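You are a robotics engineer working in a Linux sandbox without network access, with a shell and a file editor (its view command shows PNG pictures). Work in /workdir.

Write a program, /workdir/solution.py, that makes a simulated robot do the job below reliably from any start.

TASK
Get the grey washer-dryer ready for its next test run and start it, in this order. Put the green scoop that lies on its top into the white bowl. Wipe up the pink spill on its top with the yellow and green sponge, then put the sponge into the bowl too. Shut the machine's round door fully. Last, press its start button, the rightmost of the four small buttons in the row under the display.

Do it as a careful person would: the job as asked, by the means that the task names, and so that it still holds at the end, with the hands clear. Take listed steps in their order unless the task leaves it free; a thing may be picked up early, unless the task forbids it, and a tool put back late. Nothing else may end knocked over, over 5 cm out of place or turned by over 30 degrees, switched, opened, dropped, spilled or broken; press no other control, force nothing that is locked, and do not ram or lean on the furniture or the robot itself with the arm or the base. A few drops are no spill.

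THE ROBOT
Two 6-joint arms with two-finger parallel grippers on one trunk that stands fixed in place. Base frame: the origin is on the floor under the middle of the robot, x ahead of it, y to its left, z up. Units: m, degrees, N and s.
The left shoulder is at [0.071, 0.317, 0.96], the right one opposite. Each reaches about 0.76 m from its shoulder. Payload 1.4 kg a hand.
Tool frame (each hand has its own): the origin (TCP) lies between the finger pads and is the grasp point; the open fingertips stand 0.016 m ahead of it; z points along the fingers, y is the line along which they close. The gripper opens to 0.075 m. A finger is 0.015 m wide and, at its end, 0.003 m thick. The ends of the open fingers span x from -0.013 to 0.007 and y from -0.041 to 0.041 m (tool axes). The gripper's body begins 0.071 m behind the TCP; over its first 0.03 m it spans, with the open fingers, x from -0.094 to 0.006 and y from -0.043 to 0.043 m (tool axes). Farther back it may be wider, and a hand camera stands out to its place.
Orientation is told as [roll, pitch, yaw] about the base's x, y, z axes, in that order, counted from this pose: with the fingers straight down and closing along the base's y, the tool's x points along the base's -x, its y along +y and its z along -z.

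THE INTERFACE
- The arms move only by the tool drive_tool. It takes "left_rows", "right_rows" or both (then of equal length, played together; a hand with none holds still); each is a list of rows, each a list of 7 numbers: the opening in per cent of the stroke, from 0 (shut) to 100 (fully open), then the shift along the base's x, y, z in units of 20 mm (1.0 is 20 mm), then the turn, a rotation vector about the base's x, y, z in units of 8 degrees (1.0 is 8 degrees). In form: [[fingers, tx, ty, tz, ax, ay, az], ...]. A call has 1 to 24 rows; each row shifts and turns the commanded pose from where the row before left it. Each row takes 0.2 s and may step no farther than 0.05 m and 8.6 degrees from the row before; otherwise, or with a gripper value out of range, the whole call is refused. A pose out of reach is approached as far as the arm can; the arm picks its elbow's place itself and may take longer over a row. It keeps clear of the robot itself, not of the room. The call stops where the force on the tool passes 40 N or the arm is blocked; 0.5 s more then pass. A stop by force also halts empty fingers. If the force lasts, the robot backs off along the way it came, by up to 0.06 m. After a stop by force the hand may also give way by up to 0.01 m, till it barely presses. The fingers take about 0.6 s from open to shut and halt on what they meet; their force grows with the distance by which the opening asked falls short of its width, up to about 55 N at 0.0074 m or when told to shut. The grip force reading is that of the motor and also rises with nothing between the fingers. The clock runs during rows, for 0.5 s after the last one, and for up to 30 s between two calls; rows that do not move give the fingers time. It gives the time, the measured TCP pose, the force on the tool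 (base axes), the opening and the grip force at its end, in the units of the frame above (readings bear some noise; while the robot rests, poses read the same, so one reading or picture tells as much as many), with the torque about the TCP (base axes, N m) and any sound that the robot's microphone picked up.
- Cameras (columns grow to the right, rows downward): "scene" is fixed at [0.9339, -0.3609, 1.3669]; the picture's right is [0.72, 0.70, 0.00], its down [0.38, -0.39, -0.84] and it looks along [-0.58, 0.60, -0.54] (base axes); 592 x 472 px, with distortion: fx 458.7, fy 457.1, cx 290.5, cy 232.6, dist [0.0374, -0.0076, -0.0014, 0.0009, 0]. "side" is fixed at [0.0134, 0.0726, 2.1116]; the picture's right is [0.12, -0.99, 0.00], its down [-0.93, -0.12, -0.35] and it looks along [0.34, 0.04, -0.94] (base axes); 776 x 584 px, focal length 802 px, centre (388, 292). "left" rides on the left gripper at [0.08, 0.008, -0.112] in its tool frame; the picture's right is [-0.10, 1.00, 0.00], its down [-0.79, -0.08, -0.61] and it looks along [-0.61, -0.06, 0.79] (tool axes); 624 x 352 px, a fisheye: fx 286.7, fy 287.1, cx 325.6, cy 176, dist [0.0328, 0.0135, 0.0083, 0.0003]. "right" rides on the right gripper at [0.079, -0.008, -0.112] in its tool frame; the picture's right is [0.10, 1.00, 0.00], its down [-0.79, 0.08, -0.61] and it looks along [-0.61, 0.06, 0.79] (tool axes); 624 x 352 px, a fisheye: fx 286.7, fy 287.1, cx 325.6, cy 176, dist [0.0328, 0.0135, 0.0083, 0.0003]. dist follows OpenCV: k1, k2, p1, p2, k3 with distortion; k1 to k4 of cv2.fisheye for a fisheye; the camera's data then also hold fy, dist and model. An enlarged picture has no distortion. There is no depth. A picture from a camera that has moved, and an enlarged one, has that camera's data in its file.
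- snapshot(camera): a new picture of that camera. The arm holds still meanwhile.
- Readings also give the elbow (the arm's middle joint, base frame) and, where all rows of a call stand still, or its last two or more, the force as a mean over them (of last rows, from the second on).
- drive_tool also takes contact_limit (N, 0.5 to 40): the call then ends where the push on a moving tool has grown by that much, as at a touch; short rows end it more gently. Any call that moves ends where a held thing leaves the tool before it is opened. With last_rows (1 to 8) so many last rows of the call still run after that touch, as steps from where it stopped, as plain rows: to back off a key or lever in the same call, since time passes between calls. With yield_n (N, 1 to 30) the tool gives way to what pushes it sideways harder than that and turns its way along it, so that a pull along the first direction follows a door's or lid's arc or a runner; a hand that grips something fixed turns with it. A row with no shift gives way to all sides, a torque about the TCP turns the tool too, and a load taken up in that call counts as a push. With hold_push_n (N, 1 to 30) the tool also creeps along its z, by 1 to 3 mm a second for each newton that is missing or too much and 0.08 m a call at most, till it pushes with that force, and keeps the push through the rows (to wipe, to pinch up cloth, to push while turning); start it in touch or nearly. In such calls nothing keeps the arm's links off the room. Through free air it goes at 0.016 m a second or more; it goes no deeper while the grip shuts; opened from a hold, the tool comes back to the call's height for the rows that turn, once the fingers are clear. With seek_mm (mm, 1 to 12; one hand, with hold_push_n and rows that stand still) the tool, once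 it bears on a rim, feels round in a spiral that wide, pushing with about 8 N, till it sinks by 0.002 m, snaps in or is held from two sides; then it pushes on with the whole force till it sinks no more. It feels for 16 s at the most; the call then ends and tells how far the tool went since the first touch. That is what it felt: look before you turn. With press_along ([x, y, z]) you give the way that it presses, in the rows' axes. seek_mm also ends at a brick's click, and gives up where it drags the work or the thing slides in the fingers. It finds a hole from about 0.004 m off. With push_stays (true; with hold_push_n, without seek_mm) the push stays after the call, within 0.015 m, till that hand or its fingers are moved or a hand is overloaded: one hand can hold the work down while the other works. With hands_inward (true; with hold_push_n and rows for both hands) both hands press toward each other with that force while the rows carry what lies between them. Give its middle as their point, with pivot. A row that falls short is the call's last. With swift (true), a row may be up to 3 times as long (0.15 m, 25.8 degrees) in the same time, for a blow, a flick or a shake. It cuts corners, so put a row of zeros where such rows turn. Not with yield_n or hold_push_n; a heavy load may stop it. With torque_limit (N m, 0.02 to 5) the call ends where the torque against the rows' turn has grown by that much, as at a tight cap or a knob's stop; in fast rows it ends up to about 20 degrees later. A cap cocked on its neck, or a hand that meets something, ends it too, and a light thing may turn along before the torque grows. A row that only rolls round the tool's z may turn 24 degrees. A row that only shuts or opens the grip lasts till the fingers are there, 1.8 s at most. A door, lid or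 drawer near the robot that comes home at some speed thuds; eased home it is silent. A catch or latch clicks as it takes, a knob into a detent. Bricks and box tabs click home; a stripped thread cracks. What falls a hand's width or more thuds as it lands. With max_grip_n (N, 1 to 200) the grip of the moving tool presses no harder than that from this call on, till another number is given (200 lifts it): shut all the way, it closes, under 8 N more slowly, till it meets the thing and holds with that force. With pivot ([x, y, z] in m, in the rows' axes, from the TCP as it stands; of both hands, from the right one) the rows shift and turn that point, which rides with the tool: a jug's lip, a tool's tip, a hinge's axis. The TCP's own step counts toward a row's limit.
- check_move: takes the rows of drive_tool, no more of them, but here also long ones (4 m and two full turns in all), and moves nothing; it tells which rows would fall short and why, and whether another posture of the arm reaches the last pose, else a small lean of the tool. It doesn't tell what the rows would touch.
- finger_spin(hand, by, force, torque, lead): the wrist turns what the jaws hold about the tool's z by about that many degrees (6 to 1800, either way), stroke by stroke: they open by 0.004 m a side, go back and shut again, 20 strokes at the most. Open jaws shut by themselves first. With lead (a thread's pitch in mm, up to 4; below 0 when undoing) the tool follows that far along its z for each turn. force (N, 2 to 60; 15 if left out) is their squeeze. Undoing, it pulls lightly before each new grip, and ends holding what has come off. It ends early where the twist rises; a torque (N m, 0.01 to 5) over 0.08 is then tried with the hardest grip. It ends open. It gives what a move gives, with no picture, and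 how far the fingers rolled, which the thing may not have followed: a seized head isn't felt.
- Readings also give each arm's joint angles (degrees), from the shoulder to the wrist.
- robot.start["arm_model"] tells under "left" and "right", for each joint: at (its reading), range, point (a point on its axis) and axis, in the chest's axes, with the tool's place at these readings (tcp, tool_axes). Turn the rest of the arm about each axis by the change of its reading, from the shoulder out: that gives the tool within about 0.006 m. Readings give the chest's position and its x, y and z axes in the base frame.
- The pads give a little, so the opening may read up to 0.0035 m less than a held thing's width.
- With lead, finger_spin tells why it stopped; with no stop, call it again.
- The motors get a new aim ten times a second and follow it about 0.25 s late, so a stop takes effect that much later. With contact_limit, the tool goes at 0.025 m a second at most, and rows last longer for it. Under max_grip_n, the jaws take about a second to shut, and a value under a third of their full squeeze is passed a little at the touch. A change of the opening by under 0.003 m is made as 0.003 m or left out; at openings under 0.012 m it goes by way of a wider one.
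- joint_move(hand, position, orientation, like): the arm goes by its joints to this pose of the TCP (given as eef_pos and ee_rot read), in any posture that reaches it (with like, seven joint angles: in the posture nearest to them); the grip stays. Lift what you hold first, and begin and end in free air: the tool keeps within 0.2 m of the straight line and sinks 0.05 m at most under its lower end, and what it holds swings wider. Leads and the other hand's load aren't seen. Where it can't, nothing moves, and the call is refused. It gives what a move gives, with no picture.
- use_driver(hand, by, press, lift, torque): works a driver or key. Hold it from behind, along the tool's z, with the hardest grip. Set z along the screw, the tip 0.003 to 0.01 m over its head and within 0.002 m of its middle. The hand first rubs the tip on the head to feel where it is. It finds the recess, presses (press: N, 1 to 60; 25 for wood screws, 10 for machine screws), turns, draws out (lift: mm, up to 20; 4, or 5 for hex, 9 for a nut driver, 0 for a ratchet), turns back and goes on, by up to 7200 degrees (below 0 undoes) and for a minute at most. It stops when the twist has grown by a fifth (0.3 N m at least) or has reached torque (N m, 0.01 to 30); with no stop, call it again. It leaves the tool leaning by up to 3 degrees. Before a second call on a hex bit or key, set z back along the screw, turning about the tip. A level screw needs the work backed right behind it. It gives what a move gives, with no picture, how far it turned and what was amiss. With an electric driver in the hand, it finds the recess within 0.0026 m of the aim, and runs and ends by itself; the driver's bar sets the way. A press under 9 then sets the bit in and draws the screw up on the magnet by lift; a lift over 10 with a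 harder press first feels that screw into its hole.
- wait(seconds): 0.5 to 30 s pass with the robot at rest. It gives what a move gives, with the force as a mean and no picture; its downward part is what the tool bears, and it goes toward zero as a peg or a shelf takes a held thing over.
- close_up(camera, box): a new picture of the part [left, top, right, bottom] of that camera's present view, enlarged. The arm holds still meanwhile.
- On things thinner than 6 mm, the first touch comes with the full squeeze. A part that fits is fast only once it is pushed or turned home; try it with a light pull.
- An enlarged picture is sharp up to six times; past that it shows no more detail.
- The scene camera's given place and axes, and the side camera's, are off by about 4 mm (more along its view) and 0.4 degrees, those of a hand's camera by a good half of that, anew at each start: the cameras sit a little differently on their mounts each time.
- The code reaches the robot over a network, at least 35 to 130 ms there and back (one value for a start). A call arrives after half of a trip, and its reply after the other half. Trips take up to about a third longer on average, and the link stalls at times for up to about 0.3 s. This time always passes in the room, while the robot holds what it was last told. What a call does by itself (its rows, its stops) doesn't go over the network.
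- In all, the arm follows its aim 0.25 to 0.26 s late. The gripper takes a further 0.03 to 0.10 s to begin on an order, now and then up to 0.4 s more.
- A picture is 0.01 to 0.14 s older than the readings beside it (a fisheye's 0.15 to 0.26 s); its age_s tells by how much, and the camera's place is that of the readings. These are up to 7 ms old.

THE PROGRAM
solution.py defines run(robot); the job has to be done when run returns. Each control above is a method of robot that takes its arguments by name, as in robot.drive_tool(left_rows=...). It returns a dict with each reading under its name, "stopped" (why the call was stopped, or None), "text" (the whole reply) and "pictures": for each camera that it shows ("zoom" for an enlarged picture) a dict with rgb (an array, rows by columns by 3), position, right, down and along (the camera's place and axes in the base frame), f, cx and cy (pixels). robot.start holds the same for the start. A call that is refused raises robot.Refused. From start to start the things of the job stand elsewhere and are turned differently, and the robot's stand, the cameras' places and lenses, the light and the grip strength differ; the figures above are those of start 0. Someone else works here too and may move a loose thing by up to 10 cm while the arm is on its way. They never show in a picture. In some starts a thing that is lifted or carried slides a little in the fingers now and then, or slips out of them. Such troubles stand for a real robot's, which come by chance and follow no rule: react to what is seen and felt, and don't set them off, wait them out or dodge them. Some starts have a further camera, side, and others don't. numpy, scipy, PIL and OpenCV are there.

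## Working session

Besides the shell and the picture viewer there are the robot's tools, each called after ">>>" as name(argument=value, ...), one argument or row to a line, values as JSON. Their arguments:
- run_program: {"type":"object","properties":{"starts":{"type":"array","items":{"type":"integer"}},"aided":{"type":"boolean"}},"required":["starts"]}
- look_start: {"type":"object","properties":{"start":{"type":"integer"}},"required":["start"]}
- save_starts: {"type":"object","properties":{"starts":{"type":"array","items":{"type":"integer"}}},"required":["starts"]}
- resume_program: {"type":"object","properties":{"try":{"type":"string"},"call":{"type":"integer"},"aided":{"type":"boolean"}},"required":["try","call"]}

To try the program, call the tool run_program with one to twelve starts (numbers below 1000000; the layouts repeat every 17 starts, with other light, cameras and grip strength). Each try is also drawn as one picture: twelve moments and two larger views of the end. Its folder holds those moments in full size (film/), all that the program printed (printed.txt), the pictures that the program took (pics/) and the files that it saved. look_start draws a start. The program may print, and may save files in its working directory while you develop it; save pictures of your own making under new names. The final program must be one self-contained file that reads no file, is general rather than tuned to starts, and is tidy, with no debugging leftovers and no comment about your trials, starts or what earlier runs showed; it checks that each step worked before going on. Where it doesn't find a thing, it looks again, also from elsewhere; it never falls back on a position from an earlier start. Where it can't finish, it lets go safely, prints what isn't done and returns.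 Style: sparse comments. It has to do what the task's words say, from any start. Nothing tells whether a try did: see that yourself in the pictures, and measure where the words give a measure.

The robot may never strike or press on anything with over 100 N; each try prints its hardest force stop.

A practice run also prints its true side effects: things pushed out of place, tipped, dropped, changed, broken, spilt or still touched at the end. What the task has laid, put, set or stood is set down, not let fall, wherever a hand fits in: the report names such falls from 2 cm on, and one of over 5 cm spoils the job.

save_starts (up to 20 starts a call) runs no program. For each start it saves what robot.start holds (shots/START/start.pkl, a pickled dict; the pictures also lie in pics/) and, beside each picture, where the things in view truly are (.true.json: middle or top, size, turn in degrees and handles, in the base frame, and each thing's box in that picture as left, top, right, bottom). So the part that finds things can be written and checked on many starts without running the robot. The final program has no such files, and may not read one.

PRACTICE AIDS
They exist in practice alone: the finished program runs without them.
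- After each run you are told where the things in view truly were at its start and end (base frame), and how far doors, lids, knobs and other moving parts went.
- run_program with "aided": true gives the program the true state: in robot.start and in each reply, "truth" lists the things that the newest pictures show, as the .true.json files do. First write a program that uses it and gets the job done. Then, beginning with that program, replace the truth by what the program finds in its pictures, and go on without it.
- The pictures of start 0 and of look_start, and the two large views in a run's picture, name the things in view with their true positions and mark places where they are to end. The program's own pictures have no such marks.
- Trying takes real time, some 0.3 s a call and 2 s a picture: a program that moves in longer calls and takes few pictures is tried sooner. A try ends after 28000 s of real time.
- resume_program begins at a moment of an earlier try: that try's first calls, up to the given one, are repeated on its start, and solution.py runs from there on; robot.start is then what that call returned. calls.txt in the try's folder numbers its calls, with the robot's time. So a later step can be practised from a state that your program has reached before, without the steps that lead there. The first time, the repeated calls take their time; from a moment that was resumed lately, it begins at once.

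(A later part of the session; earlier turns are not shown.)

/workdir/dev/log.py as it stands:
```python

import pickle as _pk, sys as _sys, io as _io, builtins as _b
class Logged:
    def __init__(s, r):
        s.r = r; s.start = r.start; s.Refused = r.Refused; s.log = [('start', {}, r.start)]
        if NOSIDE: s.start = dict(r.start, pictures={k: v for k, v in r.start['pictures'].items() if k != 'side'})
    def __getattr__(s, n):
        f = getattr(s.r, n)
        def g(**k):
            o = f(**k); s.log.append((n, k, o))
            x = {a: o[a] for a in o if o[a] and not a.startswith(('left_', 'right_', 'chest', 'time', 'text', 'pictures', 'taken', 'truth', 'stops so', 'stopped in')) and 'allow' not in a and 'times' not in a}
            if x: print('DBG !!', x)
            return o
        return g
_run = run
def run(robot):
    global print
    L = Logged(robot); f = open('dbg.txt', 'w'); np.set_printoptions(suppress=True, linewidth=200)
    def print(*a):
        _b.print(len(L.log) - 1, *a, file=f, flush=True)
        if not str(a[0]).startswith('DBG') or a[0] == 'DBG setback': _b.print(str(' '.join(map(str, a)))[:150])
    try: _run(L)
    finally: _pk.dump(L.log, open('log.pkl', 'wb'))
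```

View /workdir/pics/m.png

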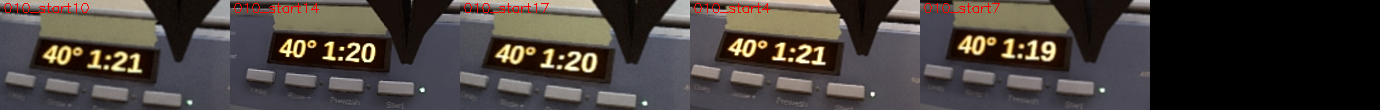

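```bash
cd /workdir && ls && ls src dev runs | head -120 && wc -l src/*.py && cat mk.sh
```

```text
__pycache__
dev
mk.sh
mont.py
pics
runs
shots
solution.py
src
src_v1
start0
tr.py
dev:
a1.py
a10.py
a2.py
a3.py
a4.py
a5.py
a6.py
a7.py
a8.py
a9.py
b1.py
b2.py
b3.py
b4.py
b5.py
b6.py
b7.py
b8.py
cam0.py
disp.py
ed.py
ex1.py
ex2.py
ex2b.py
ex3.py
ex4.py
lib.py
log.py
show.py
sm.sh

runs:
003_start0
004_start0
005_start1
006_start3
007_start0
007_start1
008_start2
008_start3
008_start4
008_start5
008_start6
008_start7
009_start10
009_start11
009_start12
009_start13
009_start14
009_start16
009_start8
009_start9
010_start10
010_start14
010_start17
010_start4
010_start7

src:
00_head.py
10_kin.py
20_view.py
30_machine.py
40_things.py
50_arm.py
60_plan.py
70_top.py
80_front.py
90_run.py
   69 src/00_head.py
   59 src/10_kin.py
  115 src/20_view.py
   66 src/30_machine.py
  202 src/40_things.py
  189 src/50_arm.py
  196 src/60_plan.py
  270 src/70_top.py
  257 src/80_front.py
   36 src/90_run.py
 1459 total
#!/bin/bash
cd /workdir; (cat src/*.py; echo "NOSIDE=${1:-0}"; cat $2 dev/log.py) > solution.py; python3 -m py_compile solution.py
```

```bash
cd /workdir && cat src/00_head.py src/10_kin.py src/20_view.py src/30_machine.py
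```

```text
"""Clear and wipe the washer-dryer's top, shut its door and press its start button."""
import copy
import itertools
from collections import namedtuple

import cv2
import numpy as np
from scipy import ndimage
from scipy.optimize import least_squares
from scipy.spatial.transform import Rotation

UP = np.array([0.0, 0.0, 1.0])
FINGERTIP = np.array([-0.006, 0.0, 0.0165])
STROKE = 0.075
TOP_Z = 0.852
TOP_SIZE = 0.596


class Failed(Exception):
    pass


def unit(v):
    return v / np.linalg.norm(v, axis=-1, keepdims=True)


def wrap(degrees, period=360):
    return (degrees + period / 2) % period - period / 2


def euler(order, *degrees):
    angles = np.stack(np.broadcast_arrays(*degrees), -1)
    flat = Rotation.from_euler(order, angles.reshape(-1, len(order)), degrees=True).as_matrix()
    return flat.reshape(angles.shape[:-1] + (3, 3))


def pose(position=(0, 0, 0), axes=np.eye(3)):
    position = np.asarray(position, float)
    T = np.zeros(np.broadcast_shapes(position.shape[:-1], axes.shape[:-2]) + (4, 4))
    T[..., :3, :3], T[..., :3, 3], T[..., 3, 3] = axes, position, 1
    return T


def inv(T):
    return np.linalg.inv(T)


def apply(T, points):
    points = np.asarray(points, float)
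    shift = T[..., :3, 3] if T.ndim == 2 or points.ndim == 1 else T[..., None, :3, 3]
    return points @ np.swapaxes(T[..., :3, :3], -1, -2) + shift


def shifted(T, by):
    return pose(by) @ T


def nudged(T, twist):
    """T shifted by twist[:3] and turned about its own origin by the rotation vector twist[3:]."""
    return pose(T[:3, 3] + twist[:3], Rotation.from_rotvec(twist[3:]).as_matrix() @ T[:3, :3])


def twist_between(A, B):
    return np.r_[B[:3, 3] - A[:3, 3], Rotation.from_matrix(B[:3, :3] @ A[:3, :3].T).as_rotvec()]


def tool_axes(yaw, lean, roll=0):
    """Fingers down, their tips then swung by lean toward the heading yaw and by roll sideways."""
    return euler("ZXY", yaw, roll, 180 - np.asarray(lean, float))


class Chain:
    """Closed-form kinematics of a yaw, three pitches, a sideways wrist joint and a roll."""

    def __init__(self, model, chest):
        point = apply(chest, model["point"])
        axis = unit(np.array(model["axis"])[5:] @ chest[:3, :3].T)
        tool = chest @ pose(model["tcp"], np.array(model["tool_axes"]).T)
        wrist = point[6] + axis[1] * ((point[5] - point[6]) @ axis[1])
        self.base = np.r_[point[0, :2], point[1, 2]]
        links = np.diff([self.base, point[1], point[3], point[4], wrist], axis=0)
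        self.lengths = np.linalg.norm(links, axis=1)
        self.wrist = apply(inv(tool), wrist)
        crook = model["at"][3] - np.degrees(np.arccos(unit(links[1]) @ unit(links[2])))
        limits = np.array(model["range"])[[0, 1, 3, 4, 5, 6]]
        limits[0] = np.sort(limits[0] * np.sign(model["axis"][0][2]))
        limits[2] = np.maximum(limits[2] - crook, 14)
        limits[3] += crook
        limits[4] -= limits[4].mean()
        self.limits = limits

    def _in_plane(self, T):
        """The arm plane's yaw, the tool's axes and pitch in it, and the wrist's place from the shoulder."""
        R = T[..., :3, :3]
        w = T[..., :3, 3] + R @ self.wrist - self.base
        yaw = np.degrees(np.arctan2(w[..., 1], w[..., 0]))
        M = euler("z", -yaw) @ R
        pitch = np.arctan2(M[..., 0, 2], M[..., 2, 2]) % (2 * np.pi)
        r = np.hypot(w[..., 0], w[..., 1]) - self.lengths[0] - self.lengths[3] * np.sin(pitch)
        return yaw, M, pitch, r, w[..., 2] - self.lengths[3] * np.cos(pitch)

    def overreach(self, T):
        return np.maximum(np.hypot(*self._in_plane(T)[3:]) - self.lengths[1:3].sum(), 0)

    def joints(self, T):
        yaw, M, pitch, r, h = self._in_plane(T)
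        side = -np.arcsin(np.clip(M[..., 1, 2], -1, 1))
        roll = np.arctan2(M[..., 1, 0], M[..., 1, 1])
        upper, fore = self.lengths[1:3]
        bend = np.arccos(np.clip((r * r + h * h - upper ** 2 - fore ** 2) / (2 * upper * fore), -1, 1))
        lift = np.arctan2(r, h) - np.arctan2(fore * np.sin(bend), upper + fore * np.cos(bend))
        return np.stack([yaw, *np.degrees([lift, bend, pitch - lift - bend, side, roll])], -1)

    def skeleton(self, q):
        """Shoulder, elbow, wrist pitch joint and wrist centre."""
        tilt = np.radians(np.concatenate([90 + 0 * q[..., :1], np.cumsum(q[..., 1:4], -1)], -1))
        r, h = np.cumsum(self.lengths * np.sin(tilt), -1), np.cumsum(self.lengths * np.cos(tilt), -1)
        yaw = np.radians(q[..., :1])
        return self.base + np.stack([r * np.cos(yaw), r * np.sin(yaw), h], -1)

    def tool(self, q):
        R = euler("ZYX", q[..., 0], q[..., 1:4].sum(-1), q[..., 4]) @ euler("z", q[..., 5])
        return pose(self.skeleton(q)[..., 3, :] - R @ self.wrist, R)

    def slack(self, T):
        """Degrees left to the nearest joint limit; negative where T is out of reach."""
        q = self.joints(T)
        return np.minimum(q - self.limits[:, 0], self.limits[:, 1] - q).min(-1)


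class View:
    """A picture with its lens and the camera's pose T; hidden marks the pixels that show the hand."""

    def __init__(self, picture):
        self.rgb = cv2.GaussianBlur(np.asarray(picture["rgb"], np.float32), (0, 0), 0.8) + 1
        axes = np.array([picture["right"], picture["down"], picture["along"]], float).T
        self.T = pose(picture["position"], Rotation.from_matrix(axes).as_matrix())
        self.focal = np.array([picture["f"], picture.get("fy", picture["f"])], float)
        self.centre = np.array([picture["cx"], picture["cy"]]) - 0.5
        self.fisheye = picture.get("model") == "fisheye"
        self.dist = picture.get("dist", np.zeros(5))
        self.size = np.array(self.rgb.shape[1::-1])
        self.hidden = np.zeros(self.rgb.shape[:2], bool)

    def _bend(self, xy):
        r2 = np.minimum((xy ** 2).sum(-1, keepdims=True), 2.0)
        if self.fisheye:
            return xy * np.polyval([*self.dist[3::-1], 1], r2)
        k1, k2, p1, p2, k3 = self.dist
        p = np.array([p2, p1])
        return xy * (np.polyval([k3, k2, k1, 1], r2) + 2 * np.clip(xy @ p, -0.1, 0.1)[..., None]) + r2 * p

    def project(self, points, T=None):
        q = apply(inv(self.T if T is None else T), points)
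        if self.fisheye:
            r = np.linalg.norm(q[..., :2], axis=-1, keepdims=True) + 1e-12
            xy = q[..., :2] * np.arctan2(r, q[..., 2:]) / r
        else:
            xy = q[..., :2] / np.maximum(q[..., 2:], 1e-3)
        return self._bend(xy) * self.focal + self.centre

    def rays(self, pixels):
        xy = bent = (np.asarray(pixels, float) - self.centre) / self.focal
        for _ in range(12):
            xy = xy + bent - self._bend(xy)
        r = np.linalg.norm(xy, axis=-1, keepdims=True) + 1e-12
        depth = r / np.tan(r) if self.fisheye else np.ones_like(r)
        return unit(np.concatenate([xy, depth], -1)) @ self.T[:3, :3].T

    def on_level(self, pixels, z):
        d = self.rays(pixels)
        return self.T[:3, 3] + d * (z - self.T[2, 3]) / np.minimum(d[..., 2:], -1e-3)

    def at(self, pixels, image=None):
        image = np.asarray(self.rgb if image is None else image, np.float32)
        grid = np.clip(pixels, -9, 9999).astype(np.float32).reshape(-1, pixels.shape[-2], 2)
        return cv2.remap(image, grid, None, cv2.INTER_LINEAR).reshape(pixels.shape[:-1] + image.shape[2:])

    def shows(self, pixels):
        return self.at(pixels, ~self.hidden) > 0.99


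def chroma(rgb):
    """Red against green and yellow against blue, whatever the brightness."""
    r, g, b = np.moveaxis(np.log(rgb + 8), -1, 0)
    return np.stack([r - g, (r + g) / 2 - b], -1)


def top_step(inner, outer, white):
    """How much two neighbouring colours look like the rim of the machine's top, from 0 to 1."""
    bright_in, bright_out = np.log(inner.mean(-1) + 8), np.log(outer.mean(-1) + 8)
    tint_in, tint_out = (np.linalg.norm(chroma(c) - chroma(white), axis=-1) for c in (inner, outer))
    step = np.maximum(bright_in - bright_out + 1.5 * (tint_out - tint_in), 0)
    dull = np.maximum(np.log(white.mean() + 8) - bright_in, 0)
    return step / (step + 0.12) * np.exp(-(dull / 0.35) ** 2 - (tint_in / 0.12) ** 2)


def align(view, points, along, outward, strength, pivot, spread, reach):
    """Move the camera so that known edge points fall on the picture's edges.

    spread is the covariance of the twist about pivot, reach the search width in pixels.
    Returns the twist, its information matrix and the number of points that agree.
    """
    mount, twist = inv(pivot) @ view.T, np.zeros(6)
    root, random = np.linalg.cholesky(spread), np.random.default_rng(0)

    def pixels(of, t):
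        return view.project(of, nudged(pivot, t) @ mount)

    for width in (reach, 5, 3):
        here = pixels(points, twist)
        normal = unit(pixels(points + 1e-3 * along, twist) - here + 1e-9)[:, ::-1] * [1, -1]
        normal *= np.sign(((pixels(points + 1e-3 * outward, twist) - here) * normal).sum(1))[:, None]
        slope = np.stack([((pixels(points, twist + 1e-3 * d) - here) * normal).sum(1) / 1e-3 for d in root.T], 1)
        offsets = np.arange(-width - 2, width + 2.1, 0.5)
        line = here[:, None] + offsets[:, None] * normal[:, None]
        colour, shown, offsets = view.at(line), view.shows(line), offsets[4:-4]
        score = strength(colour[:, :-8], colour[:, 8:]) * (shown[:, :-8] & shown[:, 8:])
        sharp = np.linalg.norm(colour[:, 5:-3] - colour[:, 3:-5], axis=-1)
        use = score.max(1) > 0.15
        if use.sum() < 12:
            return np.zeros(6), np.zeros((6, 6)), 0
        score, sharp, slope, rows = score[use], sharp[use], slope[use], np.arange(use.sum())
        score *= sharp >= ndimage.maximum_filter1d(sharp, 5, axis=1)
        now = np.linalg.solve(root, twist)
        steps = random.normal(size=(1500, 6)) if width > 5 else np.zeros((1, 6))
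        for blur in (8, 5, 3, 2, 1.2) if width > 5 else (2, 1.2):
            near = score[:, None, :] * np.exp(-0.5 * ((offsets[:, None] - offsets) / blur) ** 2).astype(np.float32)
            value, target = near.max(2), offsets[near.argmax(2)]
            for _ in range(3):
                index = np.clip(np.rint((steps @ slope.T + width) * 2), 0, len(offsets) - 1).astype(int)
                weight = value[rows, index]
                best = np.argsort(0.5 * ((steps + now) ** 2).sum(1) - weight.sum(1))[:150]
                weighted = weight[best, None, :] * slope.T / blur ** 2
                wanted = weighted @ target[rows, index[best]][..., None] - now[:, None]
                steps = np.linalg.solve(weighted @ slope + np.eye(6), wanted)[..., 0]
        twist = twist + root @ steps[0]
    information = inv(root).T @ (weighted[0] @ slope) @ inv(root)
    return twist, information, int((weight[best[0]] > 0.15).sum())


def spread_of(metres, degrees):
    return np.diag(np.repeat([metres, np.radians(degrees)], 3) ** 2)


class Machine:
    """Its frame T sits at the middle of the top's front edge: x to the right, y into it, z up."""

    def __init__(self, T):
        self.T = T

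    def point(self, x, y, z):
        return apply(self.T, np.stack(np.broadcast_arrays(x, y, z), -1))

    def grid(self, step, z=0.0):
        ticks = np.arange(step / 2, TOP_SIZE, step)
        return self.point(ticks - TOP_SIZE / 2, ticks[:, None], z)

    def inset(self, points):
        """How far inside the top's outline the points lie."""
        local = apply(inv(self.T), points)
        return TOP_SIZE / 2 - np.maximum(abs(local[..., 0]), abs(local[..., 1] - TOP_SIZE / 2))

    def white(self, view):
        pixels = view.project(self.grid(0.02)[2:-2, 2:-2])
        colours = view.at(pixels)[view.shows(pixels)]
        if len(colours) < 10:
            return np.full(3, 180.0)
        level = colours.mean(1)
        return np.median(colours[level >= 0.7 * np.percentile(level, 85)], 0)

    def align(self, view, pivot, spread, reach):
        turns = euler("z", np.repeat([0, 90, 180, 270], 50))
        run = np.tile(np.linspace(-0.48, 0.48, 50), 4)[:, None]
        along, outward = turns[:, :, 0] @ self.T[:3, :3].T, turns[:, :, 1] @ self.T[:3, :3].T
        points = self.point(0, TOP_SIZE / 2, -0.001) + TOP_SIZE * (outward / 2 + run * along)
        white = self.white(view)
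        return align(view, points, along, outward, lambda a, b: top_step(a, b, white), pivot, spread, reach)


def find_machine(views):
    """The bright square at the top's height that has green things on it; its front faces the robot."""
    step, found = 0.006, []
    ticks, side = np.arange(-0.9, 0.9, step), round(TOP_SIZE / step)
    for yaw in np.arange(0, 90, 1.5):
        frame = pose([0.6, 0, TOP_Z], euler("z", yaw))
        plane = apply(frame, np.stack(np.broadcast_arrays(ticks[:, None], ticks, 0), -1))
        score, green = 0, 0
        for view in views:
            pixels = view.project(plane)
            colour, shown = view.at(pixels), view.shows(pixels)
            tint = chroma(colour)
            pale = np.log(np.maximum(colour.mean(-1), 70)) - 1.5 * np.linalg.norm(tint, axis=-1)
            green = green + ndimage.uniform_filter(1.0 * (tint[..., 0] < -0.3), side)
            for axis in (0, 1):
                rise = ndimage.correlate1d(pale, [-0.5, -0.5, 0, 0.5, 0.5], axis) * ndimage.minimum_filter(shown, 5)
                for sign in (1, -1):
                    edge = ndimage.uniform_filter1d(np.clip(sign * rise, 0, 0.2), side, 1 - axis)
                    score = score + np.roll(edge, sign * (side // 2), axis)
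        score = score * np.where(green > 5e-4, 1, 0.4) / len(views)
        found.append((score.max(), yaw, *plane.reshape(-1, 3)[score.argmax()]))
    score, yaw, *middle = max(found)
    if score < 0.2:
        return None
    away = np.degrees(np.arctan2(middle[1], middle[0])) - 90
    machine = Machine(pose(middle, euler("z", away + wrap(yaw - away, 90))) @ pose([0, -TOP_SIZE / 2, 0]))
    loose = spread_of(0.004, 0.4) + np.diag([0.02, 0.02, 0, 0, 0, 0.03]) ** 2
    twist = np.mean([machine.align(view, machine.T, loose, 15)[0] for view in views], 0)
    return Machine(nudged(machine.T, -twist * [1, 1, 0, 0, 0, 1]))
```

```bash
cd /workdir && cat src/40_things.py src/50_arm.py
```

```text
def ring(radius, z, count=20):
    a = np.linspace(0, 2 * np.pi, count, endpoint=False)
    return np.stack(np.broadcast_arrays(radius * np.cos(a), radius * np.sin(a), z), -1)


def lattice(xs, ys, zs):
    return np.stack(np.meshgrid(xs, ys, zs), -1).reshape(-1, 3)


def box_distance(points, low, high):
    out = np.maximum(np.subtract(low, points), np.subtract(points, high))
    return np.linalg.norm(np.maximum(out, 0), axis=-1) + np.minimum(out.max(-1), 0)


class Bowl:
    PROFILE = np.array([[0, 0.006], [0.05, 0.006], [0.07, 0.025], [0.081, 0.05], [0.087, 0.1]])
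    RADIUS, HEIGHT = PROFILE[-1]

    def __init__(self, xy):
        self.foot = np.array([*xy[:2], TOP_Z])

    def off_axis(self, points):
        return np.linalg.norm((points - self.foot)[..., :2], axis=-1)

    def distance(self, points):
        r, h, gap = self.off_axis(points), points[..., 2] - TOP_Z, np.inf
        for (r0, h0), (dr, dh) in zip(self.PROFILE, np.diff(self.PROFILE, axis=0)):
            t = np.clip(((r - r0) * dr + (h - h0) * dh) / (dr * dr + dh * dh), 0, 1)
            gap = np.minimum(gap, np.hypot(r - r0 - t * dr, h - h0 - t * dh))
        return gap

    def drop(self, points):
        """How far the points lie above the bowl's inner surface."""
        return points[..., 2] - TOP_Z - np.interp(self.off_axis(points), *self.PROFILE.T)

    def outline(self, view, rim_only=False):
        rings = np.vstack([ring(r, h, 36) for r, h in self.PROFILE[-1 if rim_only else 1:]])
        return hull_mask(view, [rings + self.foot])


def hull_mask(view, parts, grow=0):
    mask = np.zeros(view.hidden.shape, np.uint8)
    for points in parts:
        pixels = np.clip(np.rint(view.project(points)), -3000, 3000).astype(np.int32)
        cv2.fillConvexPoly(mask, cv2.convexHull(pixels), 1)
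    return cv2.dilate(mask, np.ones((2 * grow + 1,) * 2, np.uint8)) > 0


def overlap(a, b):
    return (a & b).sum() / max((a | b).sum(), 1)


def find_bowl(views, machine):
    """The place on the top where a circle of the rim's size and height follows an edge all round."""
    spokes = ring(1.0, 0.0, 72)

    def support(middles):
        total, count = 0, 0
        for view in views:
            rim = middles[:, None] + Bowl.RADIUS * spokes
            here = view.project(rim)
            along = unit(np.roll(here, 1, 1) - np.roll(here, -1, 1) + 1e-9)
            across = along[..., ::-1] * [1, -1]
            grey = np.log(view.rgb.mean(-1) + 8)
            a, b, c = (view.at(here + k * across, grey) for k in (-2, 0, 2))
            d, e = (view.at(here + k * along, grey) for k in (-2, 2))
            edge = np.maximum(np.maximum(2 * b - a - c, 0) + abs(a - c) - 2 * abs(d - e), 0)
            seen = view.shows(here) & (b > np.log(0.45 * machine.white(view).mean()))
            total, count = total + (edge / (edge + 0.04) * seen).sum(1), count + seen.sum(1)
        return total / (count + 20 * len(views))

    middles = machine.grid(0.006, Bowl.HEIGHT)[6:-6, 6:-6].reshape(-1, 3)
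    for span, keep in ((0.004, 12), (0.001, 1)):
        near = np.linspace(-span, span, 5)
        middles = (middles[np.argsort(-support(middles))[:keep], None] + lattice(near, near, [0])).reshape(-1, 3)
    score = support(middles)
    return Bowl(middles[score.argmax()]) if score.max() > 0.25 else None


# The fingers close on point along axis; they may be turned by leeway (degrees) and raised by play.
Grip = namedtuple("Grip", "point axis width leeway play cost")


class Thing:
    """A loose thing: its convex parts, the ways it can lie and be gripped, and its pose T when last seen."""

    LYING = np.array([0.03, 0.03, 0.0015, 0, 0, 1.0])
    HELD = np.array([0.008, 0.003, 0.008, 0.2, 0.2, 0.2])

    def __init__(self, name, parts, lies, hues, grips, squeeze, release):
        self.name, self.parts, self.lies, self.hues = name, parts, lies, hues
        self.grips, self.squeeze, self.release = grips, squeeze, release
        self.points = np.vstack(parts)
        self.T = None

    def distance(self, points, T=None):
        local = apply(inv(self.T if T is None else T), points)
        return np.min([box_distance(local, part.min(0), part.max(0)) for part in self.parts], 0)

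    def pixels(self, view, machine):
        white = machine.white(view)
        red, green, blue = np.moveaxis(view.rgb / white, -1, 0)
        tint = np.stack([green - red, green - blue], -1) / (green[..., None] + 0.06)
        soft = cv2.GaussianBlur(tint, (0, 0), 1.2)
        hue = np.degrees(np.arctan2(soft[..., 1], soft[..., 0]))
        mask = (np.linalg.norm(tint, axis=-1) > 0.19) & (hue > self.hues[0]) & (hue < self.hues[1])
        return ndimage.binary_opening(mask & ~view.hidden, np.ones((2, 2)))

    def outline(self, view, machine, T):
        """Its pixels about the pose T."""
        mask = self.pixels(view, machine)
        labels = ndimage.label(ndimage.binary_dilation(mask, iterations=2))[0]
        touched = np.bincount(labels[mask & hull_mask(view, [apply(T, part) for part in self.parts], 6)])
        return ndimage.binary_fill_holes(ndimage.binary_closing(mask & np.isin(labels, np.flatnonzero(touched >= 60))))

    def misfit(self, T, eye, rays):
        """How far the rays pass outside the outline of the thing at T, in radians."""
        ahead = unit(rays.mean(0))
        side = unit(np.cross(ahead, [0.3, 0.5, 0.1]))
        basis = np.stack([side, np.cross(ahead, side), ahead], 1)
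        seen, gaps = rays @ basis, []
        seen = seen[:, :2] / seen[:, 2:]
        for part in self.parts:
            flat = (apply(T, part) - eye) @ basis
            flat = flat[:, :2] / np.maximum(flat[:, 2:], 0.01)
            hull = flat[cv2.convexHull(flat.astype(np.float32), returnPoints=False)[:, 0]]
            normals = unit(np.roll(hull, -1, 0) - hull + 1e-12)[:, ::-1] * [1, -1]
            gaps.append((seen @ normals.T - (hull * normals).sum(1)).max(1))
        return np.min(gaps, 0)

    def fit(self, view, blob, guesses, spread):
        """The pose near one of the guesses whose outline matches the blob, and their overlap."""
        if not blob.any():
            return 0, guesses[0]
        contours = cv2.findContours(blob.astype(np.uint8), cv2.RETR_EXTERNAL, cv2.CHAIN_APPROX_NONE)[0]
        edge = np.vstack(contours)[:, 0]
        edge = edge[::max(1, len(edge) // 120)]
        free = ndimage.binary_erosion(~view.hidden, iterations=2)[edge[:, 1], edge[:, 0]]
        rays, fits = view.rays(edge), []
        for guess in guesses:
            def residuals(x):
                gap = self.misfit(nudged(guess, x * spread), view.T[:3, 3], rays) * view.focal[0] + 0.5
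                return np.r_[np.where(gap > 0, gap / (1 + gap ** 2) ** 0.2, free * np.arcsinh(gap)), 2 * x]

            result = least_squares(residuals, np.zeros(6), max_nfev=25, ftol=1e-3)
            T = nudged(guess, result.x * spread)
            model = hull_mask(view, [apply(T, part) for part in self.parts]) & ~view.hidden
            fits.append((overlap(model, blob), T))
        return max(fits, key=lambda fit: fit[0])

    def find(self, view, machine):
        """Its pose on the machine's top and how well that matches the picture."""
        mask = self.pixels(view, machine)
        labels, count = ndimage.label(ndimage.binary_dilation(mask, iterations=2))
        sizes, best = np.bincount(labels[mask], minlength=count + 1), (0, None)
        for label in np.argsort(-sizes)[:8]:
            blob = ndimage.binary_fill_holes(ndimage.binary_closing(mask & (labels == label)))
            if blob.sum() < 40:
                break
            middle = view.on_level(np.argwhere(blob).mean(0)[::-1], TOP_Z + 0.02)
            area = blob.sum() * (np.linalg.norm(middle - view.T[:3, 3]) / view.focal[0]) ** 2
            if machine.inset(middle) < 0 or not 3e-4 < area < 0.016:
                continue
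            for rank, lie in enumerate(self.lies):
                if best[0] > 0.87:
                    break
                middle[2] = TOP_Z - (self.points @ lie.T)[:, 2].min()
                guesses = pose(middle, euler("z", np.arange(0, 360, 45)) @ lie)
                match, T = self.fit(view, blob, guesses, self.LYING)
                best = max(best, (match - 0.04 * (rank > 0), T), key=lambda fit: fit[0])
        return best


def make_scoop():
    cup = np.vstack([ring(0.021, 0.014), ring(0.0175, -0.014)]) - [0.025, 0, 0]
    handle = lattice(np.linspace(-0.005, 0.068, 8), [-0.0075, 0.0075], [0.011, 0.014])
    lies = [np.eye(3), euler("x", 180), euler("xy", 83, 8), euler("xy", -83, 8), euler("y", 18)]
    grips = [Grip([0.02, 0, 0.0125], [0, 1, 0], 0.015, 25, 0, 0), Grip([0.02, 0, 0.0125], [0, 0, 1], 0.003, 25, 0.005, 1),
             Grip([-0.025, 0, 0.004], [0, 1, 0], 0.041, 25, 0.008, 6), Grip([-0.025, 0, 0], [0, 0, 1], 0.028, 15, 0.008, 3)]
    return Thing("scoop", [cup, handle], lies, (0, 31), grips, squeeze=25, release=0.018)


def make_sponge():
    corners = lattice([-0.0385, 0, 0.0385], [-0.0235, 0.0235], [-0.0155, 0.0155])
    block = (corners[:, None] + ring(0.0085, 0, 8)).reshape(-1, 3)
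    grips = [Grip([0, 0, 0], [0, 1, 0], 0.064, 1, 0.012, 0), Grip([0, 0, 0], [0, 0, 1], 0.031, 8, 0.012, 0)]
    return Thing("sponge", [block], [np.eye(3), euler("x", 90), euler("y", 90)], (31, 116), grips, squeeze=11, release=0.04)


def find_spill(view, machine):
    """Over a 2 mm grid on the top: which cells the picture shows, and which of them are pink."""
    cells = machine.grid(0.002)
    pixels = view.project(cells)
    colour = view.at(pixels) / machine.white(view)
    red, green, blue = np.moveaxis(np.log(colour + 0.02), -1, 0)
    seen = view.shows(pixels) & (colour.mean(-1) > 0.4) & (red - green > -0.12) & (green - blue < 0.2)
    seen = ndimage.binary_erosion(seen, iterations=2) & (machine.inset(cells) > 0.012)
    pink = (red + blue) / 2 - green
    pink -= np.median(pink[seen]) if seen.any() else 0
    return seen, ndimage.binary_opening(seen & (pink > 0.045) & (red - green > 0.05), np.ones((2, 2)))


def polyline(corners, step):
    corners = np.asarray(corners, float)
    pieces = [np.linspace(a, b, int(np.linalg.norm(b - a) / step) + 1, endpoint=False)
              for a, b in zip(corners, corners[1:])]
    return np.vstack(pieces + [corners[-1:]])


def both_fingers(points, width):
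    return [(np.asarray(points) + [0, width / 2, 0]) * [1, sign, 1] for sign in (1, -1)]


def hand_parts(width):
    """The fingers and the gripper's body as convex point sets in the tool frame."""
    tip = lattice([-0.007, 0.007], [0, 0.003], [0.017])
    waist = lattice([-0.032, 0.007], [0, 0.008], [-0.011])
    root = lattice([-0.075, 0.007], [0, 0.024], [-0.048, -0.065])
    body = lattice([-0.1, 0.007], [-0.043 - width / 4, 0.043 + width / 4], [-0.06, -0.085])
    return both_fingers(np.vstack([tip, waist]), width) + both_fingers(np.vstack([waist, root]), width) + [body]


def hand_balls(width):
    """The whole hand with its camera as rows of x, y, z and radius."""
    inner = polyline([[0.007, 0, -0.03], [0.007, 0, 0.016], [-0.008, 0, 0.016], [-0.05, 0, -0.03]], 0.008)
    outer = polyline([[0.007, 0.023, -0.05], [0.007, 0.008, -0.011], [0.007, 0.003, 0.016], [-0.008, 0.003, 0.016],
                      [-0.055, 0.016, -0.035], [-0.098, 0.023, -0.052]], 0.01)
    half = max(0.043, width / 2 + 0.023) - 0.005
    rails = [polyline([[0.002, y, z], [-0.095, y, z], [-0.095, -y, z], [0.002, -y, z], [0.002, y, z]], 0.012)
             for y, z in ((half, -0.063), (0.038, -0.078), (0.038, -0.094))]
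    groups = [(np.vstack(both_fingers(np.vstack([inner, outer]), width)), 0.0), (np.vstack(rails), 0.006),
              (polyline([[-0.044, 0, -0.1], [-0.044, 0, -0.19]], 0.02), 0.031),
              (polyline([[-0.01, 0, -0.122], [0.075, 0, -0.122]], 0.008), 0.007),
              (lattice([0.087], [-0.008, 0.008], [-0.122]), 0.017)]
    return np.vstack([np.c_[points, np.full(len(points), radius)] for points, radius in groups])


def camera_mount(view, width):
    """The camera's pose in the tool frame, corrected by where it sees the fingers' outline."""
    edges = [([0.006, 0.0032, 0.0125], [0.006, 0.0072, -0.0095], [0, 1, 0], 8),
             ([0.006, 0.0092, -0.0155], [0.006, 0.0212, -0.0455], [0, 1, 0], 12),
             ([-0.010, 0, 0.0105], [-0.048, 0, -0.0295], [0, -1, 0], 12),
             ([0.005, 0.0010, 0.0165], [0.005, 0.0020, 0.0165], [0, 0, 1], 6)]
    points = np.vstack([np.linspace(a, b, n) for a, b, _, n in edges])
    along = np.vstack([[unit(np.subtract(b, a))] * n for a, b, _, n in edges])
    outward = np.vstack([[out] * n for _, _, out, n in edges])

    def dark_inside(inner, outer):
        step = np.maximum(np.log((outer + 8) / (inner + 8)).max(-1), 0)
        return step / (step + 0.25)

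    mirrored = [np.vstack(both_fingers(*pair)) for pair in ((points, width), (along, 0), (outward, 0))]
    return nudged(view.T, align(view, *mirrored, dark_inside, view.T, spread_of(0.0025, 0.25), 16)[0])


class Arm:
    """One arm. Poses are where the hand truly is; aim and reading are in the motors' own terms."""

    ROW = np.repeat([0.02, np.radians(8)], 3)

    def __init__(self, robot, side):
        start = robot.start
        self.robot, self.side = robot, side
        self.chain = Chain(start["arm_model"][side], pose(start["chest position"], np.array(start["chest axes"]).T))
        self.note(start)
        self.aim, self.opening = self.reading, self.width
        self.home, self.clicks = self.reading, 0
        self.held, self.in_hand = None, None
        view = View(start["pictures"][side])
        view.T = inv(self.reading) @ view.T
        self.mount = camera_mount(view, self.width)
        # The reading's error: an offset in each joint, and a twist in the base frame.
        self.error = np.zeros(12)
        self.spread = np.diag(np.r_[0.7, 0.7, 0.7, 2, 2, 2, [0.007] * 3, [0.015] * 3] ** 2)

    def note(self, reply):
        axes = euler("xyz", *reply[self.side + "_ee_rot"]) @ np.diag([-1.0, 1, -1])
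        self.reading = pose(reply[self.side + "_eef_pos"], axes)
        self.width = reply[self.side + "_width"]
        self.force = np.array(reply[self.side + "_contact_force"])

    def error_basis(self, T):
        moved = self.chain.tool(self.chain.joints(T) + np.vstack([np.zeros(6), np.eye(6)]))
        return np.c_[np.transpose([twist_between(moved[0], M) for M in moved[1:]]), np.eye(6)]

    def offset(self, T):
        return self.error_basis(T) @ self.error

    @property
    def T(self):
        return nudged(self.reading, self.offset(self.reading))

    def nominal(self, T):
        offset = self.offset(T.reshape(-1, 4, 4)[0])
        return pose(T[..., :3, 3] - offset[:3], Rotation.from_rotvec(-offset[3:]).as_matrix() @ T[..., :3, :3])

    def slack(self, T):
        return self.chain.slack(self.nominal(T))

    def strain(self, options):
        slack = self.slack(options)
        return (short_of(slack, 12) / 5) ** 2 + 20 * short_of(slack, 5) + 4000 * self.chain.overreach(options)

    def own_pixels(self, view):
        parts = hand_parts(self.width) + ([apply(self.in_hand, p) for p in self.held.parts] if self.held else [])
        return hull_mask(view, [apply(view.T @ inv(self.mount), part) for part in parts], 3)

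    def body_parts(self):
        joints = self.chain.skeleton(self.chain.joints(self.reading))
        cube = lattice(*[[-0.04, 0.04]] * 3)
        links = [np.vstack([a + cube, b + cube]) for a, b in zip(joints, joints[1:])]
        return links + [apply(self.T, part) for part in hand_parts(self.width)]

    def locate(self, view, match):
        """Place a hand picture by match, which aligns it with known edges, and learn the error from it."""
        view.T = self.T @ self.mount
        view.hidden = self.own_pixels(view) | (view.rgb.max(-1) < 6)
        self.spread[6:, 6:] += spread_of(0.0012, 0.25)
        H = self.error_basis(self.reading)
        expected = H @ self.spread @ H.T
        reach = int(np.clip(1000 * np.sqrt(expected.diagonal().max()), 14, 45))
        twist, information, count = match(view, self.T, expected, reach)
        if count >= 25:
            gain = self.spread @ H.T @ inv(expected)
            self.error = self.error + gain @ twist
            self.spread = self.spread - gain @ (expected - inv(inv(expected) + information)) @ gain.T
            view.T = self.T @ self.mount
        return view

    def look(self, match):
        return self.locate(View(self.robot.snapshot(camera=self.side)["pictures"][self.side]), match)

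    def drive(self, aims, rest=2, **options):
        """Command a list of closely spaced poses."""
        aims = [self.aim, *aims]
        steps = [twist_between(a, b) / self.ROW for a, b in zip(aims, aims[1:])] + [np.zeros(6)] * rest
        rows = [[float(np.clip(100 * self.opening / STROKE, 0, 100)), *map(float, step)] for step in steps]
        for first in range(0, len(rows), 24):
            reply = self.robot.drive_tool(**{self.side + "_rows": rows[first:first + 24]}, **options)
            self.note(reply)
            self.clicks += "click" in (reply.get("heard") or "")
            if reply["stopped"] or "out of reach" in reply["text"]:
                self.aim = self.reading
                if "contact_limit" in options:
                    return
                raise Failed(reply["stopped"] or f"the {self.side} arm fell short")
        self.aim = aims[-1]

    def between(self, start, goal, pace):
        """Poses on the joints' straight way from start to goal, about pace apart."""
        a, b = self.chain.joints(start), self.chain.joints(goal)
        count = int(max(np.linalg.norm((goal - start)[:3, 3]), 0.006 * np.linalg.norm(b - a)) / pace) + 1
        return list(self.chain.tool(np.linspace(a, b, count + 1)[1:]))

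    def straight(self, start, goal):
        """Where the hand passes on that way."""
        way = self.between(self.nominal(start), self.nominal(goal), 0.015)
        return np.array([start] + [nudged(T, self.offset(T)) for T in way])

    def move(self, poses, pace=0.025, **options):
        aims = [self.aim]
        for T in poses:
            if self.slack(T) < -1:
                raise Failed(f"the {self.side} arm cannot reach far enough")
            aims += self.between(aims[-1], self.nominal(T), pace)
        self.drive(aims[1:], **options)

    def slide(self, T, rest=2):
        """Move the command by what the hand lacks of T, which cancels the lag of the soft joints."""
        lack = twist_between(self.T, T)
        count = int(3 * np.linalg.norm(lack / self.ROW)) + 1
        self.drive([nudged(self.aim, lack * (i + 1) / count) for i in range(count)], rest)

    def settle(self, T, within=0.002):
        for _ in range(4):
            lack = twist_between(self.T, T)
            if np.linalg.norm(lack[:3]) < within:
                break
            self.slide(nudged(self.T, 0.85 * lack), rest=1)

    def tap(self, direction, reach, newtons):
        """Press and come off in one call: a key that is held near its switching point may act twice."""
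        way = [shifted(self.aim, depth * direction) for depth in np.arange(0.003, reach, 0.003)]
        back = [shifted(way[-1], -0.018 * direction), shifted(way[-1], 0.012 * UP - 0.03 * direction)]
        self.drive(way + back, rest=0, contact_limit=newtons, last_rows=len(back))

    def grip(self, opening, **options):
        self.opening = opening
        self.drive([], rest=6, **options)
```

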